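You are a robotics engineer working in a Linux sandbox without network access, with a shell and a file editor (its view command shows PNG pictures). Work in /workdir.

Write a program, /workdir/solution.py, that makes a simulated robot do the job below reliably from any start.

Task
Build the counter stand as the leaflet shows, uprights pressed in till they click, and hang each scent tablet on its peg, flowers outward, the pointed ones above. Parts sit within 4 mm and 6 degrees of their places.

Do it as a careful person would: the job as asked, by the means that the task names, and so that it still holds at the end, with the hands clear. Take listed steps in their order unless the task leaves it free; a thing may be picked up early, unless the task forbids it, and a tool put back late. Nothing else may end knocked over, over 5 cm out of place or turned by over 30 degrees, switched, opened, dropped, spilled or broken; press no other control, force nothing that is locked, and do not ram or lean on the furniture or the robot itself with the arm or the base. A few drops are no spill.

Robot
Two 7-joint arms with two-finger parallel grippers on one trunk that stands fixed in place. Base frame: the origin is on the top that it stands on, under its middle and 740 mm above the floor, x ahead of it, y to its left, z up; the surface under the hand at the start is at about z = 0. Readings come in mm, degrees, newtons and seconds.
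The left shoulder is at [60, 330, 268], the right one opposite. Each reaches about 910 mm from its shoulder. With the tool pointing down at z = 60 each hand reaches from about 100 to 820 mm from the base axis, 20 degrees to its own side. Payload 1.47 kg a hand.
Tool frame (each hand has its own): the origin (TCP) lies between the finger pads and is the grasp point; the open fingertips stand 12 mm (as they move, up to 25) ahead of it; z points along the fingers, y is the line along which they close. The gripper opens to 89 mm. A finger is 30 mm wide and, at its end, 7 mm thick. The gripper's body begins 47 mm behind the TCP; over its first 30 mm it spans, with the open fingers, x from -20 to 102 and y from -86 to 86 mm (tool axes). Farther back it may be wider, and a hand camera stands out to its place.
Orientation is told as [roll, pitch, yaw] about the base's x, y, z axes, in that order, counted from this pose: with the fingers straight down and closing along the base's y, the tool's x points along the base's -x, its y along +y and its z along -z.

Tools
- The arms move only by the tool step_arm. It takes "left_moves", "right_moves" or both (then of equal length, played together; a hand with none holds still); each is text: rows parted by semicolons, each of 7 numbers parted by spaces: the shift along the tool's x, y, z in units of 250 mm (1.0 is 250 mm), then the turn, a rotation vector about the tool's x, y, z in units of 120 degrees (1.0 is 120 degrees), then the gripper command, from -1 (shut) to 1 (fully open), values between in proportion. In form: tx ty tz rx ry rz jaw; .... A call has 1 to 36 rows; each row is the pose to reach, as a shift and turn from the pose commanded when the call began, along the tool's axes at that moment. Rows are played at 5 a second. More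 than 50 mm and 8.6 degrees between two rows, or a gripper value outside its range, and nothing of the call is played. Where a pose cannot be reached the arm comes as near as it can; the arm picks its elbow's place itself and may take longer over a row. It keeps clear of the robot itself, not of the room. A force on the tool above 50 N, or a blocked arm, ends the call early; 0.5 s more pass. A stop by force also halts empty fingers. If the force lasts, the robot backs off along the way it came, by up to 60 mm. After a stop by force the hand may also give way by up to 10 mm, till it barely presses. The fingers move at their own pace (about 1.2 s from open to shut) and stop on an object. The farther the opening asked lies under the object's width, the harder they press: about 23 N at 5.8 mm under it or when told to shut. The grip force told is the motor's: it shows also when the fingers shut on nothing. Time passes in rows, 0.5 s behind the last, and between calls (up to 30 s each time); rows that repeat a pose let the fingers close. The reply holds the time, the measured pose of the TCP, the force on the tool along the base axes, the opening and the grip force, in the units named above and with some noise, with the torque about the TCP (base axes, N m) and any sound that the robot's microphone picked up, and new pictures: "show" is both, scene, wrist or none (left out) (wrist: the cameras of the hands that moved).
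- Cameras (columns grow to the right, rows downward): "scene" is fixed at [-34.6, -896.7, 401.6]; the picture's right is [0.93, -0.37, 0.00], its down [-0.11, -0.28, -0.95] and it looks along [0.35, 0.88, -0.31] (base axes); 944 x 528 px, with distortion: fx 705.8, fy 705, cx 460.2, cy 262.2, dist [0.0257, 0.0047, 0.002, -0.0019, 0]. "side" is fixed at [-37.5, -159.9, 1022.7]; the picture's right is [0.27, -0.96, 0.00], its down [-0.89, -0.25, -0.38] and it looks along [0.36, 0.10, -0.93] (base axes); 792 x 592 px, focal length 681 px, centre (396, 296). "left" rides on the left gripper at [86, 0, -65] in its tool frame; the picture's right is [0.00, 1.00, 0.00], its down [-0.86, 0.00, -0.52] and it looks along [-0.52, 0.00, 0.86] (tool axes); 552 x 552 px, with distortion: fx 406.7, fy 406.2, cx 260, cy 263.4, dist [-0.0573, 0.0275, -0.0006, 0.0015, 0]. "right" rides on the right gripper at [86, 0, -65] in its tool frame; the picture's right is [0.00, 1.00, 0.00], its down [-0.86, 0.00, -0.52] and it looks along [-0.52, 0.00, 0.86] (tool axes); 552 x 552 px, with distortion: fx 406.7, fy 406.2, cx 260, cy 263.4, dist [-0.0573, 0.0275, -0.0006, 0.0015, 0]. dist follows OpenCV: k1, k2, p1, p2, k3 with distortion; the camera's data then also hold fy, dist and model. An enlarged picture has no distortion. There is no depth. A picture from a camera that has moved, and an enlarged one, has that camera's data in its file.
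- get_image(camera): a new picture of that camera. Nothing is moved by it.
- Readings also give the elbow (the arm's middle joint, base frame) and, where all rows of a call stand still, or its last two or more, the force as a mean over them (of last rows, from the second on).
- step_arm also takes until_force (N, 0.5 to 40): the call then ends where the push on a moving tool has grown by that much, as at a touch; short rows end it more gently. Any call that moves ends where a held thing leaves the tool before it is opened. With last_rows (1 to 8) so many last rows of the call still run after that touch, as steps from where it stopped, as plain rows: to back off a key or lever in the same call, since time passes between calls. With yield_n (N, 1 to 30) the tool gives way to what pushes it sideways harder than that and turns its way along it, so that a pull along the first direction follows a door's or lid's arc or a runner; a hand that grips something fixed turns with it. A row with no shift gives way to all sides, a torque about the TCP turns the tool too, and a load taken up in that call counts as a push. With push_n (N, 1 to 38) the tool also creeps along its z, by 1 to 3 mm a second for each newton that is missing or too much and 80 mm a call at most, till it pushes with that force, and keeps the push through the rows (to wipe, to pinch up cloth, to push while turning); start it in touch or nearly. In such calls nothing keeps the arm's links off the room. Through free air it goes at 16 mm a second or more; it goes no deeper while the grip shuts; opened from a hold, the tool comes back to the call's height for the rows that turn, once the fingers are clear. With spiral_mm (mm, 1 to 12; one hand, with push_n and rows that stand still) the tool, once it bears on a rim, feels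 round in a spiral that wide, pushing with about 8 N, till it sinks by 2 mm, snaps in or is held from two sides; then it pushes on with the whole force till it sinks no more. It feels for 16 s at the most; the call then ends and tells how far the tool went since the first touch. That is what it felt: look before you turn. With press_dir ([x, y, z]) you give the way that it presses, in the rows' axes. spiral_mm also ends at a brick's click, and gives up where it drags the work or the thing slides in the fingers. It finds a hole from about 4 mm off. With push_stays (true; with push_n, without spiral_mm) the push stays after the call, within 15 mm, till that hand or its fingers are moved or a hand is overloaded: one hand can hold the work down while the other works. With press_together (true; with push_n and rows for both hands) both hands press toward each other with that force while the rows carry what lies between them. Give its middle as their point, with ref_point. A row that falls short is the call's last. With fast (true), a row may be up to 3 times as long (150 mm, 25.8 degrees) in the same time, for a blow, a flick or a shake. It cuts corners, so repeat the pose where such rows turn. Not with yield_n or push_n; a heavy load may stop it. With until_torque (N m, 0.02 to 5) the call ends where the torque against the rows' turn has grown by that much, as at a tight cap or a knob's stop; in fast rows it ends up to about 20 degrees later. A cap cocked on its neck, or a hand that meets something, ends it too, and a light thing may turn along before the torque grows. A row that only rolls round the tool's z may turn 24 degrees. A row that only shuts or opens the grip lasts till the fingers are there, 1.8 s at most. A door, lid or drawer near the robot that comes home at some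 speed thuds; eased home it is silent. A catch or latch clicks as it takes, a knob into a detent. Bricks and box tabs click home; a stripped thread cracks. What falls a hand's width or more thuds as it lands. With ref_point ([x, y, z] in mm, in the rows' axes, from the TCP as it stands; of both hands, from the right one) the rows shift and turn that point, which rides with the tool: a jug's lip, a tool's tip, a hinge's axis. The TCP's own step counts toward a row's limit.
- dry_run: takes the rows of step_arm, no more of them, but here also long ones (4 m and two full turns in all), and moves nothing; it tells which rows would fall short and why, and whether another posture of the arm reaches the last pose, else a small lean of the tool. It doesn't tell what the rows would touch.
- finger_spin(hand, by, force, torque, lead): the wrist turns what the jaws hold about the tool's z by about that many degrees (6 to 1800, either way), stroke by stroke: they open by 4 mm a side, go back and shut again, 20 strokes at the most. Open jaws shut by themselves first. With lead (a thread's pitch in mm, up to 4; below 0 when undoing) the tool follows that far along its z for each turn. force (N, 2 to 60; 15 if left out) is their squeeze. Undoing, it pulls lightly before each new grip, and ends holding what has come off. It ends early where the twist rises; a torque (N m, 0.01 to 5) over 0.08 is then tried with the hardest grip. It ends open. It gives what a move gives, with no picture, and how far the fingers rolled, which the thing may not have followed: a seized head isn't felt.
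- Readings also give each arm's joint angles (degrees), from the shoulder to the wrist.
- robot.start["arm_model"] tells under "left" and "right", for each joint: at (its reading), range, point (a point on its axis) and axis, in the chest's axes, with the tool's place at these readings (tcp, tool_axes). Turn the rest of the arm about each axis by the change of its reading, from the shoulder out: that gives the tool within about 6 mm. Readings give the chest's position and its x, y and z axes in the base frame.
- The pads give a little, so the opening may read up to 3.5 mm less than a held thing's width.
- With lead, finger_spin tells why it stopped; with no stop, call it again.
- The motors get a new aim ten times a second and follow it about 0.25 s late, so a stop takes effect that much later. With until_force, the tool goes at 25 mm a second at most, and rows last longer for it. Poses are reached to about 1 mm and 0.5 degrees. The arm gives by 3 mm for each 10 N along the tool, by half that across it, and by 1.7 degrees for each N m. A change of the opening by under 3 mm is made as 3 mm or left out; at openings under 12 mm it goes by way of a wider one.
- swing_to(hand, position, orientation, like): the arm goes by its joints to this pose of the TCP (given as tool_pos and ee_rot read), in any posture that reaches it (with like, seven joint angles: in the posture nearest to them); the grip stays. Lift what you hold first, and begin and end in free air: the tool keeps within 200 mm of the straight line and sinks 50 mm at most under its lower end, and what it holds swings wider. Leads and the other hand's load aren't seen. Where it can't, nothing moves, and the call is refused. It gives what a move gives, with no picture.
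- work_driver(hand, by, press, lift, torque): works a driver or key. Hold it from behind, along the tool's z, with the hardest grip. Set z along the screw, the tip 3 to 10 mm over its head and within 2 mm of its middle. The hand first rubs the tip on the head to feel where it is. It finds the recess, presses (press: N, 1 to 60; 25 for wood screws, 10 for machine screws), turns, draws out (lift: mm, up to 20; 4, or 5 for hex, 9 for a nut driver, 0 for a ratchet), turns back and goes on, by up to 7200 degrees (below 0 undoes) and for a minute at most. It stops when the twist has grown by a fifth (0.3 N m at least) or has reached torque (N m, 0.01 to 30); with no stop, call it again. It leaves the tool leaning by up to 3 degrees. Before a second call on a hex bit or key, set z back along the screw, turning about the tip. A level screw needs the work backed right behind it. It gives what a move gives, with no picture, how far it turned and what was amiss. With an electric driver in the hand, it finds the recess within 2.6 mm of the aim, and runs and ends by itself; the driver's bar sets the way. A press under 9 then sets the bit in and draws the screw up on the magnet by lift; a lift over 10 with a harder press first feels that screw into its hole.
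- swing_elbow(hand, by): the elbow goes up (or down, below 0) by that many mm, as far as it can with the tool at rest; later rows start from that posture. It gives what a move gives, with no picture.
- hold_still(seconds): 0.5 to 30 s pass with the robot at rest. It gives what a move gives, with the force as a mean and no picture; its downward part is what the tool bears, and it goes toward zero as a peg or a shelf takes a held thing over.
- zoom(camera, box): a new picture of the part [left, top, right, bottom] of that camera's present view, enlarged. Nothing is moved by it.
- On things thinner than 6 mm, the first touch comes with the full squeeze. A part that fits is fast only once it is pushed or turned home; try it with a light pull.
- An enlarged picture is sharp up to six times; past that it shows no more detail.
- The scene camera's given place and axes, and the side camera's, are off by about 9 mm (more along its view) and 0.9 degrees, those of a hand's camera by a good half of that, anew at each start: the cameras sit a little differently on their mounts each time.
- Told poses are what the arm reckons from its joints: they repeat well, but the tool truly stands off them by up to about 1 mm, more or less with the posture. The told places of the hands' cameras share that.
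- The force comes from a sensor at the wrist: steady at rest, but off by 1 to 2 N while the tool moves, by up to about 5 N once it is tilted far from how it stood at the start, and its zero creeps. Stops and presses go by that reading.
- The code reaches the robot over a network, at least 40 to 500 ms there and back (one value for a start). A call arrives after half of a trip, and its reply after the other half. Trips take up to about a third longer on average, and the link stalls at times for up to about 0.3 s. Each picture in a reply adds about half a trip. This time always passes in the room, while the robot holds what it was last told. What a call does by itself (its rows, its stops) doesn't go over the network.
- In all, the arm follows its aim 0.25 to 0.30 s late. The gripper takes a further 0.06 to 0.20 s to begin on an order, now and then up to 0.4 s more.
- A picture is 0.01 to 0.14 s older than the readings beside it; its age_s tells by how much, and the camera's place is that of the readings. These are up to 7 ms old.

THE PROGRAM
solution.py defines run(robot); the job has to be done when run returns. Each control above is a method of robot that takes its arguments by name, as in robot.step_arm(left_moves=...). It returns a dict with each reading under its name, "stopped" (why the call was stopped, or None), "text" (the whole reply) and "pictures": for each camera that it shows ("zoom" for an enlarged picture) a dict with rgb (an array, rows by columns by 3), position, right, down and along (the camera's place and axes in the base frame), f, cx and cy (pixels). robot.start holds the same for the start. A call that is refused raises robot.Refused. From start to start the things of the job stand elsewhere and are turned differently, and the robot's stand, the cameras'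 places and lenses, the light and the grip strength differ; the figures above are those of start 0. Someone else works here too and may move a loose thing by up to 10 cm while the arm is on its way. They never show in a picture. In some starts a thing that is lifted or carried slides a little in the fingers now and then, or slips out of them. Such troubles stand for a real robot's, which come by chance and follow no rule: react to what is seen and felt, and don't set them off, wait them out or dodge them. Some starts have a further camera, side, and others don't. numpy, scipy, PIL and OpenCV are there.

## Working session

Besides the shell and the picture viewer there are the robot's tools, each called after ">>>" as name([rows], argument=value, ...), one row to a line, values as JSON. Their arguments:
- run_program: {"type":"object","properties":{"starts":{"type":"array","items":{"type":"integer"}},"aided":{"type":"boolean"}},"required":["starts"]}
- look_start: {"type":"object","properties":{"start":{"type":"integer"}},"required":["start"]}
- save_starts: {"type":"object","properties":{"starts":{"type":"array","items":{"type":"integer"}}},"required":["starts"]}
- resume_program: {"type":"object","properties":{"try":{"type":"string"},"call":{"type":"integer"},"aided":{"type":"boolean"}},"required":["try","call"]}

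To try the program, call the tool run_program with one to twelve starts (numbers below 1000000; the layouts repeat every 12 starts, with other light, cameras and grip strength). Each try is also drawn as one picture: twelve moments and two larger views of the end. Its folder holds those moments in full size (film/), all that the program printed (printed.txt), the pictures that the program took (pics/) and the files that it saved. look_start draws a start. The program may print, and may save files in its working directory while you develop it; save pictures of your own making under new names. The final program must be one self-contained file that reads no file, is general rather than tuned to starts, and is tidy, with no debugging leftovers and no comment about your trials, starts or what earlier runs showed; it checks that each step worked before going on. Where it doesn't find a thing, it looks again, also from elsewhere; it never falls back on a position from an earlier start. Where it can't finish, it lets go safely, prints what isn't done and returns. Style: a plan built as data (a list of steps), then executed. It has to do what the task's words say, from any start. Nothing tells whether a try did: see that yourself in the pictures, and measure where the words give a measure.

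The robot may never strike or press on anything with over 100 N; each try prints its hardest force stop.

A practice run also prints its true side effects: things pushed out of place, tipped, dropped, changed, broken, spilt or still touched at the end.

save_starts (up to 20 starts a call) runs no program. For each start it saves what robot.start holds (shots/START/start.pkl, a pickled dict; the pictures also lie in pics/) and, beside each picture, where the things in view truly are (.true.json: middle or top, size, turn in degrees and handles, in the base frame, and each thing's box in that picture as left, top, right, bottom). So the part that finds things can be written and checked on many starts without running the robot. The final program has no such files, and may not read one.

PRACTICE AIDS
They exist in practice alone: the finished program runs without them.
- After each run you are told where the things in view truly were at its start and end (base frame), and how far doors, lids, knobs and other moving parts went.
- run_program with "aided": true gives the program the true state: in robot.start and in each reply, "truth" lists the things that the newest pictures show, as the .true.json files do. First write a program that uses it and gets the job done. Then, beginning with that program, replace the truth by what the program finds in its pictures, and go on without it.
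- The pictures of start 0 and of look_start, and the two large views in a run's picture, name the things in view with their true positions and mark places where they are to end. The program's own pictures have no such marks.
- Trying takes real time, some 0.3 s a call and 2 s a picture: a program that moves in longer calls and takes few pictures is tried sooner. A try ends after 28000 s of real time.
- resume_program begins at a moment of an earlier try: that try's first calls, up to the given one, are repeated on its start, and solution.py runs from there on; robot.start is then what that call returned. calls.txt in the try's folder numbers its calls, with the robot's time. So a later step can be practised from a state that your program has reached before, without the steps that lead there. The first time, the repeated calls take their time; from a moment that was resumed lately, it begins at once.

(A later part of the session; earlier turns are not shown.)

```bash
cd /workdir; cat src/03_vision.py
```

```text
# ---------------------------------------------------------------- pictures

ORIENTATIONS = 8
EDGE_NOISE, EDGE_BIAS = 2.0, 1.0   # in pixels

# Each colour as lit and as shaded, and how far it may stray: the logarithms of red over
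# green, green over blue and brightness, all relative to the wooden top.
COLOURS = {
    "wood": ((-0.01, -0.06, 0.3), (0.05, 0.06, -0.4), 0.07),
    "white": ((-0.19, -0.36, 0.65), (-0.17, -0.32, 0.05), 0.08),
    "brown": ((0.05, -0.18, -0.65), (0.2, 0.08, -1.25), 0.11),
    "forest": ((-0.38, -0.3, -0.3), (-0.17, -0.06, -0.8), 0.11),
    "yellow": ((-0.12, 0.42, 0.3), (0.0, 0.72, -0.6), 0.15),
    "green": ((-0.56, 0.06, 0.15), (-0.34, 0.18, -0.7), 0.13),
    "blue": ((-0.62, -0.61, 0.25), (-0.36, -0.49, -0.5), 0.12),
    "purple": ((0.0, -0.77, 0.3), (0.04, -0.65, -0.5), 0.12),
    "pink": ((0.29, -0.51, 0.3), (0.34, -0.35, -0.6), 0.13),
}


class Lens:
    """What has been learnt about one hand's camera: its mounting error and its colours."""

    def __init__(self):
        self.error = np.zeros(6)
        self.table = None


class View:
    """One picture with its camera, and the fingers that show in it."""

    def __init__(self, picture, lens, width, tool=None):
        self.lens = lens
        self.focal = np.array([picture["f"], picture.get("fy", picture["f"])], float)
        self.middle = np.array([picture["cx"], picture["cy"]], float)
        self.dist = np.array(picture.get("dist", np.zeros(5)), float)
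        self.told = frame(picture["position"], picture["right"], picture["along"])
        self.tool = self.told @ inv(CAMERA_MOUNT) if tool is None else tool
        self.fingers = finger_solids(width).at(self.tool)
        self.smooth = cv2.GaussianBlur(np.ascontiguousarray(picture["rgb"], np.float32), (0, 0), 0.8)
        self.size = np.array(self.smooth.shape[1::-1])
        self.noise = max(float(np.percentile(self.gradient()[1], 35)), 0.003)
        self.cache = {}

    def camera(self, error=None):
        error = self.lens.error if error is None else error
        return self.told @ move_by(*error[:3]) @ turn(error[3:])

    @property
    def eye(self):
        return self.camera()[:3, 3]

    def project(self, points, error=None):
        q = carry(inv(self.camera(error)), points)
        depth = np.maximum(q[..., 2], 1.0)
        x, y = np.clip(q[..., 0] / depth, -1.5, 1.5), np.clip(q[..., 1] / depth, -1.5, 1.5)
        k1, k2, p1, p2, k3 = self.dist
        r2 = x * x + y * y
        gain = 1 + r2 * (k1 + r2 * (k2 + r2 * k3))
        bent = np.stack([x * gain + 2 * p1 * x * y + p2 * (r2 + 2 * x * x),
                         y * gain + p1 * (r2 + 2 * y * y) + 2 * p2 * x * y], -1)
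        return bent * self.focal + self.middle

    def on_level(self, pixels, z):
        """Where the rays through these pixels meet the level z."""
        matrix = np.array([[self.focal[0], 0, self.middle[0]], [0, self.focal[1], self.middle[1]], Z])
        flat = cv2.undistortPoints(np.reshape(pixels, (-1, 1, 2)).astype(float), matrix, self.dist)
        rays = np.c_[flat[:, 0], np.ones(len(flat))] @ self.camera()[:3, :3].T
        return self.eye + rays * ((z - self.eye[2]) / np.minimum(rays[:, 2], -1e-3))[:, None]

    def inside(self, pixels, border=3):
        return ((pixels >= border) & (pixels <= self.size - 1 - border)).all(-1)

    def sample(self, image, pixels):
        pixels = pixels.astype(np.float32)
        return cv2.remap(image, pixels[..., 0], pixels[..., 1], cv2.INTER_LINEAR,
                         borderMode=cv2.BORDER_REPLICATE)

    def cached(self, key, make):
        if key not in self.cache:
            self.cache[key] = make()
        return self.cache[key]

    def gradient(self):
        """The colour gradient's direction, and its strength relative to brightness."""
        gx, gy = (cv2.Sobel(self.smooth, cv2.CV_32F, *order) / 8 for order in ((1, 0), (0, 1)))
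        xx, yy, xy = (gx * gx).sum(-1), (gy * gy).sum(-1), (gx * gy).sum(-1)
        strength = np.sqrt((xx + yy + np.hypot(xx - yy, 2 * xy)) / 2)
        return np.arctan2(2 * xy, xx - yy) / 2, strength / (self.smooth.mean(-1) + 60)

    def edge_distances(self):
        """For faint and for clear edges of each orientation, the distance to the nearest one."""
        def make():
            angle, strength = self.gradient()
            grid = np.dstack(np.meshgrid(*map(np.arange, self.size)))
            across = np.dstack([np.cos(angle), np.sin(angle)])
            ridge = ((strength >= self.sample(strength, grid + across))
                     & (strength >= self.sample(strength, grid - across)))
            maps = np.empty((2, ORIENTATIONS, *strength.shape), np.uint8)
            for k in range(ORIENTATIONS):
                aligned = ridge & (np.abs(np.cos(angle - k * np.pi / ORIENTATIONS)) > 0.94)
                for level, floor in enumerate((3 * self.noise, 3 * self.noise + 0.025)):
                    blank = (~(aligned & (strength > floor))).astype(np.uint8)
                    maps[level, k] = np.minimum(4 * cv2.distanceTransform(blank, cv2.DIST_L2, 3), 255)
            return maps
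        return self.cached("distances", make)

    def likeness(self, colour):
        """How much each pixel looks like this colour, from 0 to 1."""
        def make():
            log = np.log((self.smooth + 4) / (self.lens.table + 4))
            mix = np.array([[1, 0, 1 / 3], [-1, 1, 1 / 3], [0, -1, 1 / 3]]) * (1, 1, 0.25)
            tones, strays = log @ mix.astype(np.float32), {}
            for name, (lit, shaded, tolerance) in COLOURS.items():
                lit, shaded = (np.float32((1, 1, 0.25)) * np.float32(end) for end in (lit, shaded))
                along = np.clip((tones - lit) @ (shaded - lit) / norm(shaded - lit) ** 2, 0, 1)
                off = tones - lit - along[..., None] * (shaded - lit)
                strays[name] = np.sqrt(np.einsum("ijk,ijk->ij", off, off)) / tolerance
            least = np.min(list(strays.values()), 0)
            return {name: np.uint8(255 * ramp(stray, 1.9, 0.9) * ramp(stray - least, 0.5, 0))
                    for name, stray in strays.items()}
        return self.cached("likeness", make)[colour] / np.float32(255)

    def unmasked(self):
        """1 where the picture shows the room, 0 on the fingers."""
        def make():
            mask = np.ones(self.smooth.shape[:2], np.float32)
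            corners = np.array(list(itertools.product((-1, 1), repeat=3)))
            for pose, half, radius in zip(self.fingers.poses, self.fingers.halves, self.fingers.radii):
                hull = cv2.convexHull(np.int32(self.project(carry(pose, corners * (half + radius + 2)))))
                cv2.fillConvexPoly(mask, hull, 0)
            return mask
        return self.cached("unmasked", make)


def table_colour(views):
    """The wooden top's colour in these views: the middle one of their warm pixels."""
    pixels = np.vstack([view.smooth[:340:5, ::5].reshape(-1, 3) for view in views])
    warmth = np.log((pixels[:, 0] + 4) / (pixels[:, 2] + 4))
    usual = np.percentile(warmth, 65)
    return np.median(pixels[np.abs(warmth - usual) < 0.1], 0)


# ---------------------------------------------------------------- fitting a shape to pictures

@dataclass
class Edges:
    """The points of a shape's edges that one view shows."""
    view: View
    local: np.ndarray
    pixels: np.ndarray
    normals: np.ndarray
    outline: np.ndarray
    tinted: np.ndarray
    scale: float
    share: float


def visible_edges(shape, pose, view, others, most=320):
    eye = view.eye
    points, tangents, first, second = shape.vectors.transpose(1, 0, 2)
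    toward = unit(carry(inv(pose), eye) - points)
    a, b = np.einsum("ij,ij->i", first, toward), np.einsum("ij,ij->i", second, toward)
    rim = (a > 0) != (b > 0)
    keep = np.select([shape.kinds == Shape.SHARP, shape.kinds == Shape.SMOOTH],
                     [(a > 0) | (b > 0), rim], a > 0.3)
    index = np.flatnonzero(keep)
    index = index[~shape.solids.hides(points[index], carry(inv(pose), eye), 0.7, -0.7)]
    whole = max(len(index), 1)
    index = index[view.inside(view.project(carry(pose, points[index])), 5)]
    world = carry(pose, points[index])
    index = index[~(others.hides(world, eye, margin=0.4) | view.fingers.hides(world, eye, margin=0.8))]
    share = len(index) / whole
    pixels = view.project(carry(pose, points[index]))
    along = view.project(carry(pose, points[index] + 0.2 * tangents[index])) - pixels
    normals = unit(along[:, ::-1] * (1, -1))
    outward = np.where((shape.kinds[index] == Shape.MARK)[:, None], second[index], first[index] + second[index])
    out = view.project(carry(pose, points[index] + 0.2 * outward)) - pixels
    normals *= np.where(np.einsum("ij,ij->i", out, normals) < 0, -1, 1)[:, None]
    scale = view.focal[0] / norm(carry(pose, shape.centre) - eye)
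    some = np.flatnonzero(np.linalg.norm(along, axis=1) > 0.04 * scale)
    cells = np.c_[pixels[some] // 2.5, np.round(normals[some] * 1.5)]
    some = some[np.sort(np.unique(cells, axis=0, return_index=True)[1])]
    if len(some) > most:
        some = some[np.linspace(0, len(some) - 1, most).astype(int)]
    index = index[some]
    outline = rim[index] | (shape.kinds[index] == Shape.MARK)
    tinted = shape.tinted[index] & (shape.kinds[index] != Shape.MARK) & rim[index]
    return Edges(view, points[index], pixels[some], normals[some], outline, tinted, scale, share)


def find_edges(edges, reach):
    """For each point, how far out along its normal the picture's edge lies, and how clear it is."""
    view, step = edges.view, 0.5
    offsets = np.arange(-reach - 1.5, reach + 1.6, step)
    lines = edges.pixels[:, None] + offsets[:, None] * edges.normals[:, None]
    along = edges.normals[:, None, ::-1] * (1, -1)
    profile = sum(view.sample(view.smooth, lines + k * along) for k in (-1, 0, 1)) / 3
    slope = np.linalg.norm(profile[:, 2:] - profile[:, :-2], axis=-1) / (2 * step)
    slope = (slope[:, :-2] + 2 * slope[:, 1:-1] + slope[:, 2:]) / 4
    before, here, after = slope[:, :-2], slope[:, 1:-1], slope[:, 2:]
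    offsets = offsets[3:-3]
    strength = here / (profile[:, 3:-3].mean(-1) + 60)
    clear = ramp(strength, 1.5 * view.noise, 4 * view.noise + 0.008)
    merit = ((here >= before) & (here > after)) * np.sqrt(here) * np.exp(-(offsets / reach) ** 2)
    rows, best = np.arange(len(here)), merit.argmax(1)
    a, b, c = before[rows, best], here[rows, best], after[rows, best]
    offset = offsets[best] + step * np.clip((a - c) / np.minimum(2 * (a - 2 * b + c), -1e-6), -0.5, 0.5)
    return offset, clear[rows, best] * (merit[rows, best] > 0)


@dataclass
class Fit:
    """A fitted pose; score is the share of the outline that the pictures confirm."""
    pose: np.ndarray
    score: float = 0.0
    tint: float = 0.0
    share: float = 0.0
    matches: list = field(default_factory=list)

    @property
    def quality(self):
        return self.score * float(ramp(self.tint, 0.1, 0.45))


class Fitter:
    """Moves a shape from a guessed pose till its edges lie on those in the pictures.

    spread tells how far the guess may be off: three shifts and three turns, along
    and about the axes of pivot (by default the base axes, at the shape's centre).
    """

    def __init__(self, shape, guess, views, spread, others=Solids(), pivot=None):
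        self.shape, self.guess, self.views, self.others = shape, guess, views, others
        self.spread = np.array(spread, float)
        self.pivot = move_by(*carry(guess, shape.centre)) if pivot is None else pivot

    def pose(self, x):
        return self.pivot @ move_by(*x[:3]) @ turn(x[3:]) @ inv(self.pivot) @ self.guess

    def linearised(self, x, most):
        """Each view's edges at x, with the pixels' derivatives by the six parameters."""
        poses = [self.pose(x + 0.05 * step) for step in np.eye(6)]
        for view in self.views:
            edges = visible_edges(self.shape, self.pose(x), view, self.others, most)
            if len(edges.pixels) >= 8:
                moved = np.stack([view.project(carry(p, edges.local)) for p in poses], -1)
                yield edges, (moved - edges.pixels[..., None]) / 0.05

    def search(self, x):
        """A random search that narrows, round by round, about its best guesses."""
        random = np.random.default_rng(0)
        best, width = x[None], self.spread
        for round_ in range(6):
            seen = list(self.linearised(best[0], 140))
            if not seen:
                break
            count = 2500 if round_ == 0 else 700
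            tries = best[random.integers(len(best), size=count)] + random.normal(size=(count, 6)) * width
            tries = np.vstack([best, np.clip(tries, -3 * self.spread, 3 * self.spread)])
            merit = sum(self.merit(edges, slopes, tries - best[0], width) for edges, slopes in seen)
            merit = merit / sum(len(edges.pixels) for edges, _ in seen)
            merit -= 0.004 * ((tries / np.maximum(self.spread, 1e-6)) ** 2).sum(1)
            best, width = tries[np.argsort(-merit)[:24 if round_ < 3 else 6]], width * 0.45
        return best[0]

    def merit(self, edges, slopes, steps, width):
        view = edges.view
        wander = np.median(np.linalg.norm(slopes * width, axis=(1, 2)))
        blur = float(np.clip(0.25 * wander, 1.0, 12.0))
        pixels = edges.pixels + (steps @ slopes.reshape(-1, 6).T).reshape(len(steps), -1, 2)

        def flat(p):
            p = np.clip(p + 0.5, 0, view.size - 1).astype(np.int32)
            return p[..., 1] * view.size[0] + p[..., 0]
        angle = np.arctan2(edges.normals[:, 1], edges.normals[:, 0])
        bins = np.round(angle * ORIENTATIONS / np.pi).astype(int) % ORIENTATIONS
        index = flat(pixels) + bins * view.size.prod()
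        falloff = np.exp(-0.5 * (np.arange(256) / 4 / blur) ** 2).astype(np.float32)
        faint, clear = view.edge_distances().reshape(2, -1)
        merit = (0.4 * falloff[faint[index]] + 0.6 * falloff[clear[index]]) @ np.where(edges.outline, 1, 0.6)
        if self.shape.colour != "wood":
            likeness = view.likeness(self.shape.colour).ravel()
            step = edges.normals[edges.tinted] * max(1.5 * edges.scale, blur, 2.0)
            rim = pixels[:, edges.tinted]
            merit += 0.6 * (likeness[flat(rim - step)] - 0.6 * likeness[flat(rim + step)]).sum(1)
        return merit

    def refine(self, x):
        """Least squares on the edges found nearby; a seventh unknown lets the outline swell."""
        prior = np.diag(1 / np.maximum([*self.spread, EDGE_BIAS], 1e-3) ** 2)
        for reach in (4.0, 3.0, 2.0, 2.0):
            matches, rows = [], []
            for edges, slopes in self.linearised(x, 320):
                matches.append((edges, *find_edges(edges, reach)))
                rows.append(np.c_[np.einsum("pk,pkj->pj", edges.normals, slopes), edges.outline])
            if not matches:
                return Fit(self.pose(x))
            rows, (outline, offsets, clear) = np.vstack(rows), map(np.concatenate, zip(
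                *((edges.outline, offset, clear) for edges, offset, clear in matches)))
            weights, step = clear * np.where(outline, 1, 0.5) / EDGE_NOISE ** 2, np.zeros(7)
            for _ in range(5):
                robust = weights / (1 + ((offsets - rows @ step) / (0.3 * reach)) ** 2) ** 2
                step = np.linalg.solve(rows.T @ (rows * robust[:, None]) + prior,
                                       rows.T @ (robust * offsets) - prior[:, :6] @ x)
            x = x + step[:6]
        close = ramp(np.abs(offsets - rows @ step), 1.8, 0.8)
        seen = [edges for edges, _, _ in matches]
        return Fit(self.pose(x), float((clear * close)[outline].sum() / max(outline.sum(), 12)),
                   self.tint(seen), max(edges.share for edges in seen), matches)

    def tint(self, seen):
        """How well the colour just inside the outline agrees with the shape's."""
        values = [edges.view.sample(edges.view.likeness(self.shape.colour),
                                    (edges.pixels - edges.normals * max(2 * edges.scale, 2))[None])[0]
                  [edges.tinted] for edges in seen]
        return float(np.concatenate([*values, np.full(4, 0.4)]).mean())

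    def run(self):
        return self.refine(self.search(np.zeros(6)))


def fit(shape, guess, views, spread, others=Solids(), pivot=None):
    return Fitter(shape, guess, views, spread, others, pivot).run()


UNCALIBRATED = (8, 8, 8, 0.5, 0.5, 2)


def calibrate(lens, shape, pose, views, others):
    """Finds a camera's mounting error, and the shape's pose, from views of it from several sides."""
    for spread in (UNCALIBRATED, (2, 2, 2, 0.3, 0.3, 0.4), (1, 1, 1, 0.2, 0.2, 0.2)):
        fits = [fit(shape, pose, [view], spread, others) for view in views]
        matches = [match for found in fits if found.score > 0.6 for match in found.matches]
        if len(matches) < 3:
            return None

        def moved(x):
            return move_by(*x[6:9]) @ turn(x[9] * Z, pose[:3, 3]) @ pose

        def residuals(x):
            out = [x[:6] / (3.5, 3.5, 8, 0.3, 0.3, 0.3), [moved(x)[2, 3] / 0.5]]
            for edges, offset, clear in matches:
                pixels = edges.view.project(carry(moved(x), edges.local), x[:6])
                error = np.einsum("ij,ij->i", pixels - edges.pixels, edges.normals) - offset
                out.append(error * clear)
            return np.concatenate(out)
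        x = np.r_[lens.error, np.zeros(4)]
        for loss in ("linear", "cauchy"):
            x = least_squares(residuals, x, loss=loss).x
        lens.error, pose = x[:6], moved(x)
    return pose
```

```bash
cd /workdir; cat src/04_search.py src/05_arm.py
```

```text
# ---------------------------------------------------------------- searching the table

class Atlas:
    """Several views laid over one another, on level planes above a part of the table."""
    CELL = 3.0

    def __init__(self, views, low, high):
        self.views, self.low = views, np.array(low, float)
        axes = (np.arange(a, b, self.CELL) for a, b in zip(low, high))
        self.grid = np.dstack(np.meshgrid(*axes, indexing="ij"))
        self.levels = {}

    def level(self, z):
        """At this height: each colour's mean likeness, and the edges as doubled-angle vectors."""
        if z not in self.levels:
            points = np.dstack([self.grid, np.full(self.grid.shape[:2], z)])
            sums, count = dict.fromkeys([*COLOURS, "edges"], 0), 0.6
            for view in (view for view in self.views if view.eye[2] > z + 60):
                pixels = view.project(points)
                seen = view.sample(view.unmasked(), pixels) * view.inside(pixels)
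                flat = view.sample(view.smooth, pixels)
                slope = cv2.Sobel(flat, cv2.CV_32F, 0, 1) + 1j * cv2.Sobel(flat, cv2.CV_32F, 1, 0)
                edges = (slope ** 2).sum(-1) / (8 * flat.mean(-1) + 480) ** 2
                sums["edges"] += seen * edges / (np.abs(edges) + 0.03 ** 2)
                for name in COLOURS:
                    sums[name] += seen * view.sample(view.likeness(name), pixels)
                count = count + seen
            self.levels[z] = {name: total / count * np.ones(points.shape[:2], np.float32)
                              for name, total in sums.items()}
        return self.levels[z]

    def template(self, shape, rest):
        """What to expect of the shape at rest: (x, y, height, map, weight) for each probe."""
        def some(rows, count):
            return rows[np.linspace(0, len(rows) - 1, min(count, len(rows))).astype(int)]
        balls = carry_balls(rest, shape.balls[shape.balls[:, 3] > 0.9 * shape.balls[:, 3].max()])
        inside = some(balls[np.random.default_rng(0).permutation(len(balls))], 24)
        probes = [(x, y, 20 * round(z / 20) or 6, shape.colour, 1 / len(inside)) for x, y, z, _ in inside]
        if shape.colour != "wood":
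            low, high = balls[:, :3].min(0), balls[:, :3].max(0)
            ring = oblong(*(high - low)[:2] + 2 * balls[0, 3] + 16) + (low + high)[:2] / 2
            ring = np.linspace(ring, np.roll(ring, 1, 0), 4, endpoint=False).reshape(-1, 2)
            probes += [(x, y, 20 * round((low + high)[2] / 40) or 6, shape.colour, -0.6 / 16) for x, y in ring]
        points = carry(rest, shape.vectors[:, 0])
        tangents, first, second = (shape.vectors[:, 1:] @ rest[:3, :3].T).transpose(1, 0, 2)
        upper = (np.abs(tangents[:, 2]) < 0.05) & (np.maximum(first[:, 2], second[:, 2]) > 0.45)
        upper = some(np.flatnonzero(upper & (shape.kinds != Shape.SMOOTH)), 60)
        if len(upper) == 60:
            probes += [(x, y, 4 * round(z / 4), "edges", -complex(tx, -ty) ** 2 / 60)
                       for (x, y, z), (tx, ty, _) in zip(points[upper], tangents[upper])]
        return probes

    def scan(self, shape, rest, count):
        """The likeliest poses of the shape, as it rests, with its front on the robot's side."""
        probes = self.template(shape, rest)
        reach = max(np.hypot(x, y) for x, y, *_ in probes)
        pad, (rows, columns) = int(reach / self.CELL) + 2, self.grid.shape[:2]
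        maps = {(z, name): np.pad(self.level(z)[name], pad) for _, _, z, name, _ in probes}
        yaws = np.linspace(0, -180, int(np.pi * reach / 5) + 1, endpoint=False)
        best, best_yaw = np.full((rows, columns), -9.0), np.zeros((rows, columns))
        for yaw in yaws:
            spin, total = np.exp(1j * np.radians(yaw)), np.zeros((rows, columns), np.float32)
            for x, y, z, name, weight in probes:
                at = complex(x, y) * spin / self.CELL
                i, j = pad + round(at.real), pad + round(at.imag)
                values = maps[z, name][i:i + rows, j:j + columns]
                total += (values * complex(weight / spin ** 2)).real if name == "edges" else values * weight
            best_yaw[total > best], best = yaw, np.maximum(best, total)
        for _ in range(count):
            i, j = np.unravel_index(best.argmax(), best.shape)
            if best[i, j] < 0.2:
                break
            pose = placed(*self.grid[i, j], 0, best_yaw[i, j])
            yield pose @ rest
            apart = np.abs((self.grid - self.grid[i, j]) @ pose[:2, :2])
            best[(apart < np.maximum(np.abs([probe[:2] for probe in probes]).max(0), 24)).all(-1)] = -9


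def best_views(shape, pose, views, others, count):
    """The views that show the most of the shape, from different sides."""
    seen = [visible_edges(shape, pose, view, others) for view in views]
    worth = {edges.view: edges.share ** 2 * edges.scale for edges in seen if len(edges.pixels) >= 8}
    centre, chosen = carry(pose, shape.centre), []
    while worth and len(chosen) < count:
        chosen.append(max(worth, key=worth.get))
        del worth[chosen[-1]]
        for view in worth:
            worth[view] *= 0.4 + 0.6 * ramp(angle_between(view.eye - centre, chosen[-1].eye - centre), 0, 30)
    return chosen


# ---------------------------------------------------------------- the arms

SHOULDER, UPPER_ARM, ELBOW, WRIST, FLANGE = 1, 2, 3, 5, 6   # joints whose points are used
SWIVELS = (0, -15, 15, -30, 30, -45, 45, -60, 60)
LIMIT_MARGIN = np.array([6, 8, 8, 2, 8, 12, 5])
CLEARANCE = 25.0                  # what a swinging arm keeps from everything
PARKED = (-160, 18, 65, 80, 0, 85, 90)   # out to the side, with the shoulder's bulge turned away
HAND_BALLS = HAND_BODY.balls(26) + (0, 0, 0, 2.0)


class Arm:
    """One arm: its kinematics, what it last read, and what it was last told."""

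    def __init__(self, name, start):
        model, axes = start["arm_model"][name], start["chest axes"]
        chest = frame(start["chest position"], axes[0], axes[2])
        self.name, self.lens = name, Lens()
        self.rest = np.array(model["at"], float)
        self.low, self.high = np.array(model["range"], float).T
        self.points = carry(chest, model["point"])
        self.axes = unit(model["axis"]) @ chest[:3, :3].T
        self.rest_tool = chest @ frame(model["tcp"], model["tool_axes"][0], model["tool_axes"][2])
        self.cross = np.cross(np.eye(3), self.axes[:, None])
        self.shoulder = self.points[SHOULDER]
        foot = self.shoulder * (1, 1, 0)
        self.column = Solids.rod(foot, self.shoulder, 80)   # with the room that the robot keeps from it
        self.read(start)
        self.aim, self.opening = self.tool, FULL_OPENING
        self.held = self.grip = self.pinch = None   # the part in the fingers, its pose there, its width
        self.way_out = []                           # the poses that lead back into free air
        self.resting = False                        # whether it is parked
        self.barred = []                            # postures that it couldn't be brought to

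    def read(self, reply):
        def reading(key):
            return np.array(reply[f"{self.name}_{key}"], float)
        self.tool = tool_pose(reading("tool_pos"), reading("ee_rot"))
        self.joints, self.force = reading("joint angles"), reading("contact_force")
        self.width = float(reading("grip_width"))

    def chain(self, joints):
        """For rows of joint angles: the tool's poses, and the joints' points and axes."""
        a = np.radians(np.atleast_2d(joints) - self.rest)[..., None, None]
        turns = np.eye(3) + np.sin(a) * self.cross + (1 - np.cos(a)) * (self.cross @ self.cross)
        links = np.tile(np.eye(4), (len(a), 7, 1, 1))
        links[..., :3, :3] = turns
        links[..., :3, 3] = self.points - (turns @ self.points[..., None])[..., 0]
        for k in range(1, 7):
            links[:, k] = links[:, k - 1] @ links[:, k]
        points = (links[..., :3, :3] @ self.points[..., None])[..., 0] + links[..., :3, 3]
        axes = (links[..., :3, :3] @ self.axes[..., None])[..., 0]
        return links[:, 6] @ self.rest_tool, points, axes

    def solve(self, joints, pose, swivels=None, rounds=8):
        """Least joint steps to the pose, as the arm takes them, and which rows get there."""
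        for _ in range(rounds):
            tools, points, axes = self.chain(joints)
            turns = Rotation.from_matrix(pose[:3, :3] @ tools[:, :3, :3].transpose(0, 2, 1))
            error = np.hstack([(pose[:3, 3] - tools[:, :3, 3]) / 500, turns.as_rotvec()])
            reached = np.abs(error).max(1) < 5e-4
            slopes = np.dstack([np.cross(axes, tools[:, None, :3, 3] - points) / 500, axes])
            if swivels is not None:
                reach = unit(points[:, WRIST] - self.shoulder)
                level = unit(np.cross(Z, reach))
                a = np.radians(swivels)[:, None]
                across = np.cos(a) * level + np.sin(a) * np.cross(reach, level)
                elbow = np.cross(axes, points[:, ELBOW, None] - points) * (np.arange(7) < 3)[:, None]
                slopes = np.dstack([slopes, np.einsum("njk,nk->nj", elbow, across) / 500])
                error = np.c_[error, np.einsum("nk,nk->n", self.shoulder - points[:, ELBOW], across) / 500]
            elif reached.all():
                break
            normal = slopes.transpose(0, 2, 1) @ slopes + 1e-4 * np.eye(error.shape[1])
            step = np.degrees(slopes @ np.linalg.solve(normal, error[..., None]))[..., 0]
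            joints = joints + step / np.maximum(np.abs(step).max(1, keepdims=True) / 25, 1)
        return joints, reached

    def postures(self, pose):
        """Elbow-up postures for the pose, with the elbow swung aside by various angles."""
        offset = pose[:3, 3] - self.shoulder
        if norm(offset - 245 * pose[:3, 2]) > 715:
            return np.zeros((0, 7))
        radius = norm(offset[:2])
        seeds = np.array([(np.degrees(np.arctan2(offset[1], offset[0])) * self.axes[0, 2],
                           np.interp(radius, (250, 700), (-40, 40)), 0,
                           np.interp(radius, (250, 700), (150, 60)), 0, 70, roll)
                          for roll in range(-180, 180, 30)])
        best = (self.chain(seeds)[0][:, :3, :3] * pose[:3, :3]).sum((1, 2)).argmax()
        joints, _ = self.solve(seeds[[best] * len(SWIVELS)], pose, SWIVELS, 11)
        joints, reached = self.solve(joints, pose)
        joints[:, ::2] = (joints[:, ::2] + 180) % 360 - 180
        for barred in self.barred:
            reached &= np.abs(joints - barred).max(1) > 10
        return joints[reached & (self.leeway(joints) > 0)]

    def strain(self, path):
        """How unhandy a joint path is: twisted, near a limit, or far from the present posture."""
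        path = np.atleast_2d(path)
        return (0.05 * np.abs(path[:, [2, 4]]).max(0).sum() + 0.01 * np.abs(path[0] - self.joints).max()
                - 0.3 * min(self.leeway(path).min(), 12))

    def leeway(self, joints):
        """Degrees to spare before a joint nears its limit, or the arm is fully stretched or folded."""
        spare = (np.minimum(joints - self.low, self.high - joints) - LIMIT_MARGIN).min(-1)
        folded = 178.5 - 10.5 * ramp(joints[..., 2], 15, 45) - joints[..., 3]
        return np.minimum(spare, np.minimum(joints[..., 3] - 20, folded))

    def follow(self, joints, poses):
        """The joint paths through the poses, from those of the postures that can follow them."""
        paths = joints[:, None]
        for pose in poses:
            if len(paths):
                joints, reached = self.solve(paths[:, -1], pose)
                good = reached & (self.leeway(joints) > 0) & (np.abs(joints - paths[:, -1]).max(1) < 20)
                paths = np.concatenate([paths, joints[:, None]], 1)[good]
        return list(paths[:, 1:])

    def links(self, joints):
        """The tool's poses, and the arm's links as rods: two ends and a radius each."""
        tools, p, axes = self.chain(joints)
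        forearm = p[:, WRIST] + axes[:, 4] * ((p[:, ELBOW] - p[:, WRIST]) * axes[:, 4]).sum(1)[:, None]
        return tools, [(p[:, SHOULDER], p[:, UPPER_ARM], 62), (p[:, ELBOW], forearm, 74),
                       (forearm, p[:, WRIST], 58),
                       (p[:, WRIST] - 25 * axes[:, 5], p[:, WRIST] + 25 * axes[:, 5], 54)]

    def hand(self, opening, load=None):
        """Balls, in the tool's axes, that fill the hand and a load given as (shape, grip)."""
        balls = [HAND_BALLS, finger_balls(round(opening))]
        return np.vstack(balls + ([carry_balls(load[1], load[0].balls)] if load else []))

    @property
    def load(self):
        return (self.held.shape, self.grip) if self.held else None

    def holds(self):
        return self.held is not None and abs(self.width - self.pinch) < 3.5

    def solids(self, joints):
        """The room that the robot makes the other arm leave to this one."""
        tools, rods = self.links(joints)
        hand = Solids.join([HAND_BODY, finger_solids(self.width)]).at(tools[0])
        links = [Solids.rod(a[0], b[0], radius) for a, b, radius in rods]
        bulge = self.shoulder - 60 * np.sign(self.shoulder[1]) * self.chain(joints)[2][0, SHOULDER]
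        return Solids.join([self.column, Solids.rod(self.shoulder, bulge, 84), Solids.join([hand, *links]).grown(30)])

    def gaps(self, path, room, hand=None):
        """The clearance at each posture of a path: of the links, and of the hand's balls if given."""
        tools, rods = self.links(path)
        balls = np.concatenate([np.dstack([a[:, None] + np.linspace(0, 1, 7)[:, None] * (b - a)[:, None],
                                           np.full((len(a), 7), radius)]) for a, b, radius in rods], 1)
        for k, tool in enumerate(tools):
            gap = room.gap(balls[k])
            if hand is not None:
                at = carry_balls(tool, hand)
                upper = Solids.rod(rods[0][0][k], rods[0][1][k], 63)
                gap = min(gap, room.gap(at), Solids.join([self.column, upper]).gap(at))
            yield gap


@functools.cache
def finger_balls(opening):
    return finger_solids(opening).balls()


def between(start, end, step=20.0, angle=6.0):
    """Poses at even steps along the straight way from start to end, without the start."""
    shift, rotvec = end[:3, 3] - start[:3, 3], rotvec_of(end @ inv(start))
    count = int(max(np.ceil(norm(shift) / step), np.ceil(norm(rotvec) / angle), 1))
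    return [move_by(*shift * t) @ turn(rotvec * t, start[:3, 3]) @ start
            for t in np.arange(1, count + 1) / count]


def through(poses, step=20.0, angle=6.0):
    return [poses[0]] + [p for a, b in zip(poses, poses[1:]) for p in between(a, b, step, angle)]


def hand_gap(hand, poses, room):
    """The least clearance of the hand's balls along the poses."""
    least = np.inf
    for pose in through(poses, 7.0, 3.0)[::-1]:
        least = min(least, room.gap(carry_balls(pose, hand)))
        if least < 0:
            break
    return least


def line_up(arm, poses, room):
    """The best joint path for straight moves through the poses, or None."""
    way = through(poses)
    for path in sorted(arm.follow(arm.postures(way[0]), way), key=arm.strain):
        if all(gap > 6 for gap in arm.gaps(path, room)) and min(arm.gaps(path[::3], Solids(), HAND_BALLS)) > 8:
            return path
    return None


def swing_is_clear(arm, start, end, room, hand, wanted):
    """Whether the even joint move between two postures keeps the wanted clearance."""
    count = int(np.abs((end - start) * (1, 1, 0.8, 0.8, 0.5, 0.5, 0.3)).sum() / 3) + 3
    path = np.linspace(start, end, count)
    tools = arm.chain(path)[0]
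    order = np.argsort(np.arange(count) * 0.618 % 1)
    return all(gap >= wanted(tools[k]) for k, gap in zip(order, arm.gaps(path[order], room, hand)))


def shortest_chain(nodes, is_clear):
    """The shortest chain of clear legs from the first node to the second, or None."""
    cost = np.linalg.norm((nodes[:, None] - nodes) * (1, 1, 1, 1, 0.6, 0.6, 0.4), axis=-1) + 25
    clear = set()
    for _ in range(400):
        before = dijkstra(cost, indices=0, return_predecessors=True)[1]
        if before[1] < 0:
            break
        stops = [1]
        while stops[0]:
            stops.insert(0, before[stops[0]])
        for leg in (leg for leg in zip(stops, stops[1:]) if leg not in clear):
            if not is_clear(*nodes[list(leg)]):
                cost[leg] = cost[leg[::-1]] = 0
                break
            clear.add(leg)
        else:
            return list(nodes[stops[1:]])
    return None


def route(arm, goal, room, random):
    """Postures to swing through to the goal, by the shortest clear way that is found, or None."""
    nodes, hand = [arm.joints, goal], arm.hand(arm.width, arm.load)
    ends = list(zip(nodes, arm.chain(nodes)[0], arm.gaps(nodes, room, hand)))

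    def wanted(tool):
        return min(CLEARANCE, *(gap - 2 + 0.12 * norm(tool[:3, 3] - end[:3, 3]) for _, end, gap in ends))

    def is_clear(start, end):
        return swing_is_clear(arm, start, end, room, hand, wanted)
    for (joints, tool, _), lift in itertools.product(ends, (50, 110, 190, 280)):
        nodes += [path[-1] for path in arm.follow(joints[None], between(tool, shifted(tool, lift * Z), 25))]
    for _ in range(5):
        stops = shortest_chain(np.array(nodes), is_clear)
        if stops:
            return stops
        for _ in range(20):
            a, b = (nodes[k] for k in random.integers(len(nodes), size=2))
            node = a + (b - a) * random.random() + random.normal(size=7) * (14, 12, 6, 12, 6, 10, 25)
            if arm.leeway(node) > 0 and next(arm.gaps(node, room, hand)) >= CLEARANCE:
                nodes.append(node)
    return None


def short_legs(arm, start, end):
    """Splits a joint move till the tool stays near the straight line of each piece."""
    places = arm.chain(np.linspace(start, end, 9))[0][:, :3, 3]
    bulge = np.linalg.norm(places - np.linspace(places[0], places[-1], 9), axis=1).max()
    if bulge < 90 and places[:, 2].min() > places[[0, -1], 2].min() - 25:
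        return [end]
    middle = (start + end) / 2
    return short_legs(arm, start, middle) + short_legs(arm, middle, end)


class Setback(Exception):
    """Something didn't go as planned; the step is taken up again from what is then seen."""


class NoWay(Setback):
    """The arm can't get there from where it is."""


class Rig:
    """The robot's controls, in terms of poses."""

    def __init__(self, robot):
        self.robot = robot
        self.arms = [Arm(name, robot.start) for name in HANDS]
        self.heard, self.random = "", np.random.default_rng(0)

    def other(self, arm):
        return next(other for other in self.arms if other is not arm)

    def note(self, reply):
        for arm in self.arms:
            arm.read(reply)
        return reply

    def play(self, arm, poses, **options):
        """One call of step_arm through these poses."""
        rows = []
        for pose in poses:
            change = inv(arm.aim) @ pose
            values = [*change[:3, 3] / 250, *rotvec_of(change) / 120, 2 * arm.opening / FULL_OPENING - 1]
            rows.append(" ".join(f"{value:.5f}" for value in values))
        try:
            reply = self.note(self.robot.step_arm(**{arm.name + "_moves": ";".join(rows)}, **options))
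        except self.robot.Refused as refusal:
            raise Setback(f"a move was refused: {refusal}") from refusal
        self.heard += str(reply.get("heard") or "")
        way = through([arm.aim, *poses], 0.5) if reply["stopped"] else poses[-1:]
        arm.aim = min(way, key=lambda pose: norm(pose[:3, 3] - arm.tool[:3, 3]))
        if {"push_n", "yield_n"} & set(options) or norm(arm.aim[:3, 3] - arm.tool[:3, 3]) > 4 + norm(arm.force) / 2:
            arm.aim = arm.tool
        return reply

    def glide(self, arm, *poses, step=25.0, **options):
        """Straight moves through the poses; tells whether the tool got to the last one."""
        way = through([arm.aim, *poses], step, 6.0)[1:]
        for first in range(0, len(way), 36):
            if self.play(arm, way[first:first + 36], **options)["stopped"]:
                return False
        return True

    def move(self, arm, *poses):
        """Straight moves through free air."""
        if not self.glide(arm, *poses):
            raise Setback("the hand was stopped on its way")

    def ease(self, arm, *poses, force=8.0):
        """Slow straight moves close to things, which end at the first touch."""
        if not self.glide(arm, *poses, step=5.0, until_force=force):
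            raise Setback("the hand met something on its way")

    def set_fingers(self, arm, opening):
        arm.opening = min(opening, FULL_OPENING)
        self.play(arm, [arm.aim] * 2)

    def look(self, arm):
        picture = self.play(arm, [arm.aim], show="wrist")["pictures"][arm.name]
        return View(picture, arm.lens, arm.width)

    def swing(self, arm, joints, pose=None, splits=3):
        """An even joint move; one that is refused is made in halves."""
        pose = arm.chain(joints)[0][0] if pose is None else pose
        try:
            reply = self.note(self.robot.swing_to(
                hand=arm.name, position=pose[:3, 3].tolist(), orientation=tool_angles(pose).tolist(),
                like=joints.tolist()))
        except self.robot.Refused as refusal:
            if not splits:
                raise NoWay(f"a swing was refused: {refusal}") from refusal
            self.swing(arm, (arm.joints + joints) / 2, None, splits - 1)
            return self.swing(arm, joints, pose, splits - 1)
        arm.aim = arm.tool if reply["stopped"] else pose
        if reply["stopped"]:
            raise Setback(f"a swing was stopped: {reply['stopped']}")

    def travel(self, arm, joints, pose, room):
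        """Takes the arm through free air to a posture, with the tool at the pose."""
        stops = route(arm, joints, room, self.random)
        try:
            if stops is None:
                raise NoWay("no clear way was found for the arm")
            legs = [leg for a, b in zip([arm.joints] + stops, stops) for leg in short_legs(arm, a, b)]
            for leg in legs[:-1]:
                self.swing(arm, leg)
            self.swing(arm, joints, pose)
        except NoWay:
            arm.barred.append(joints)
            raise
```

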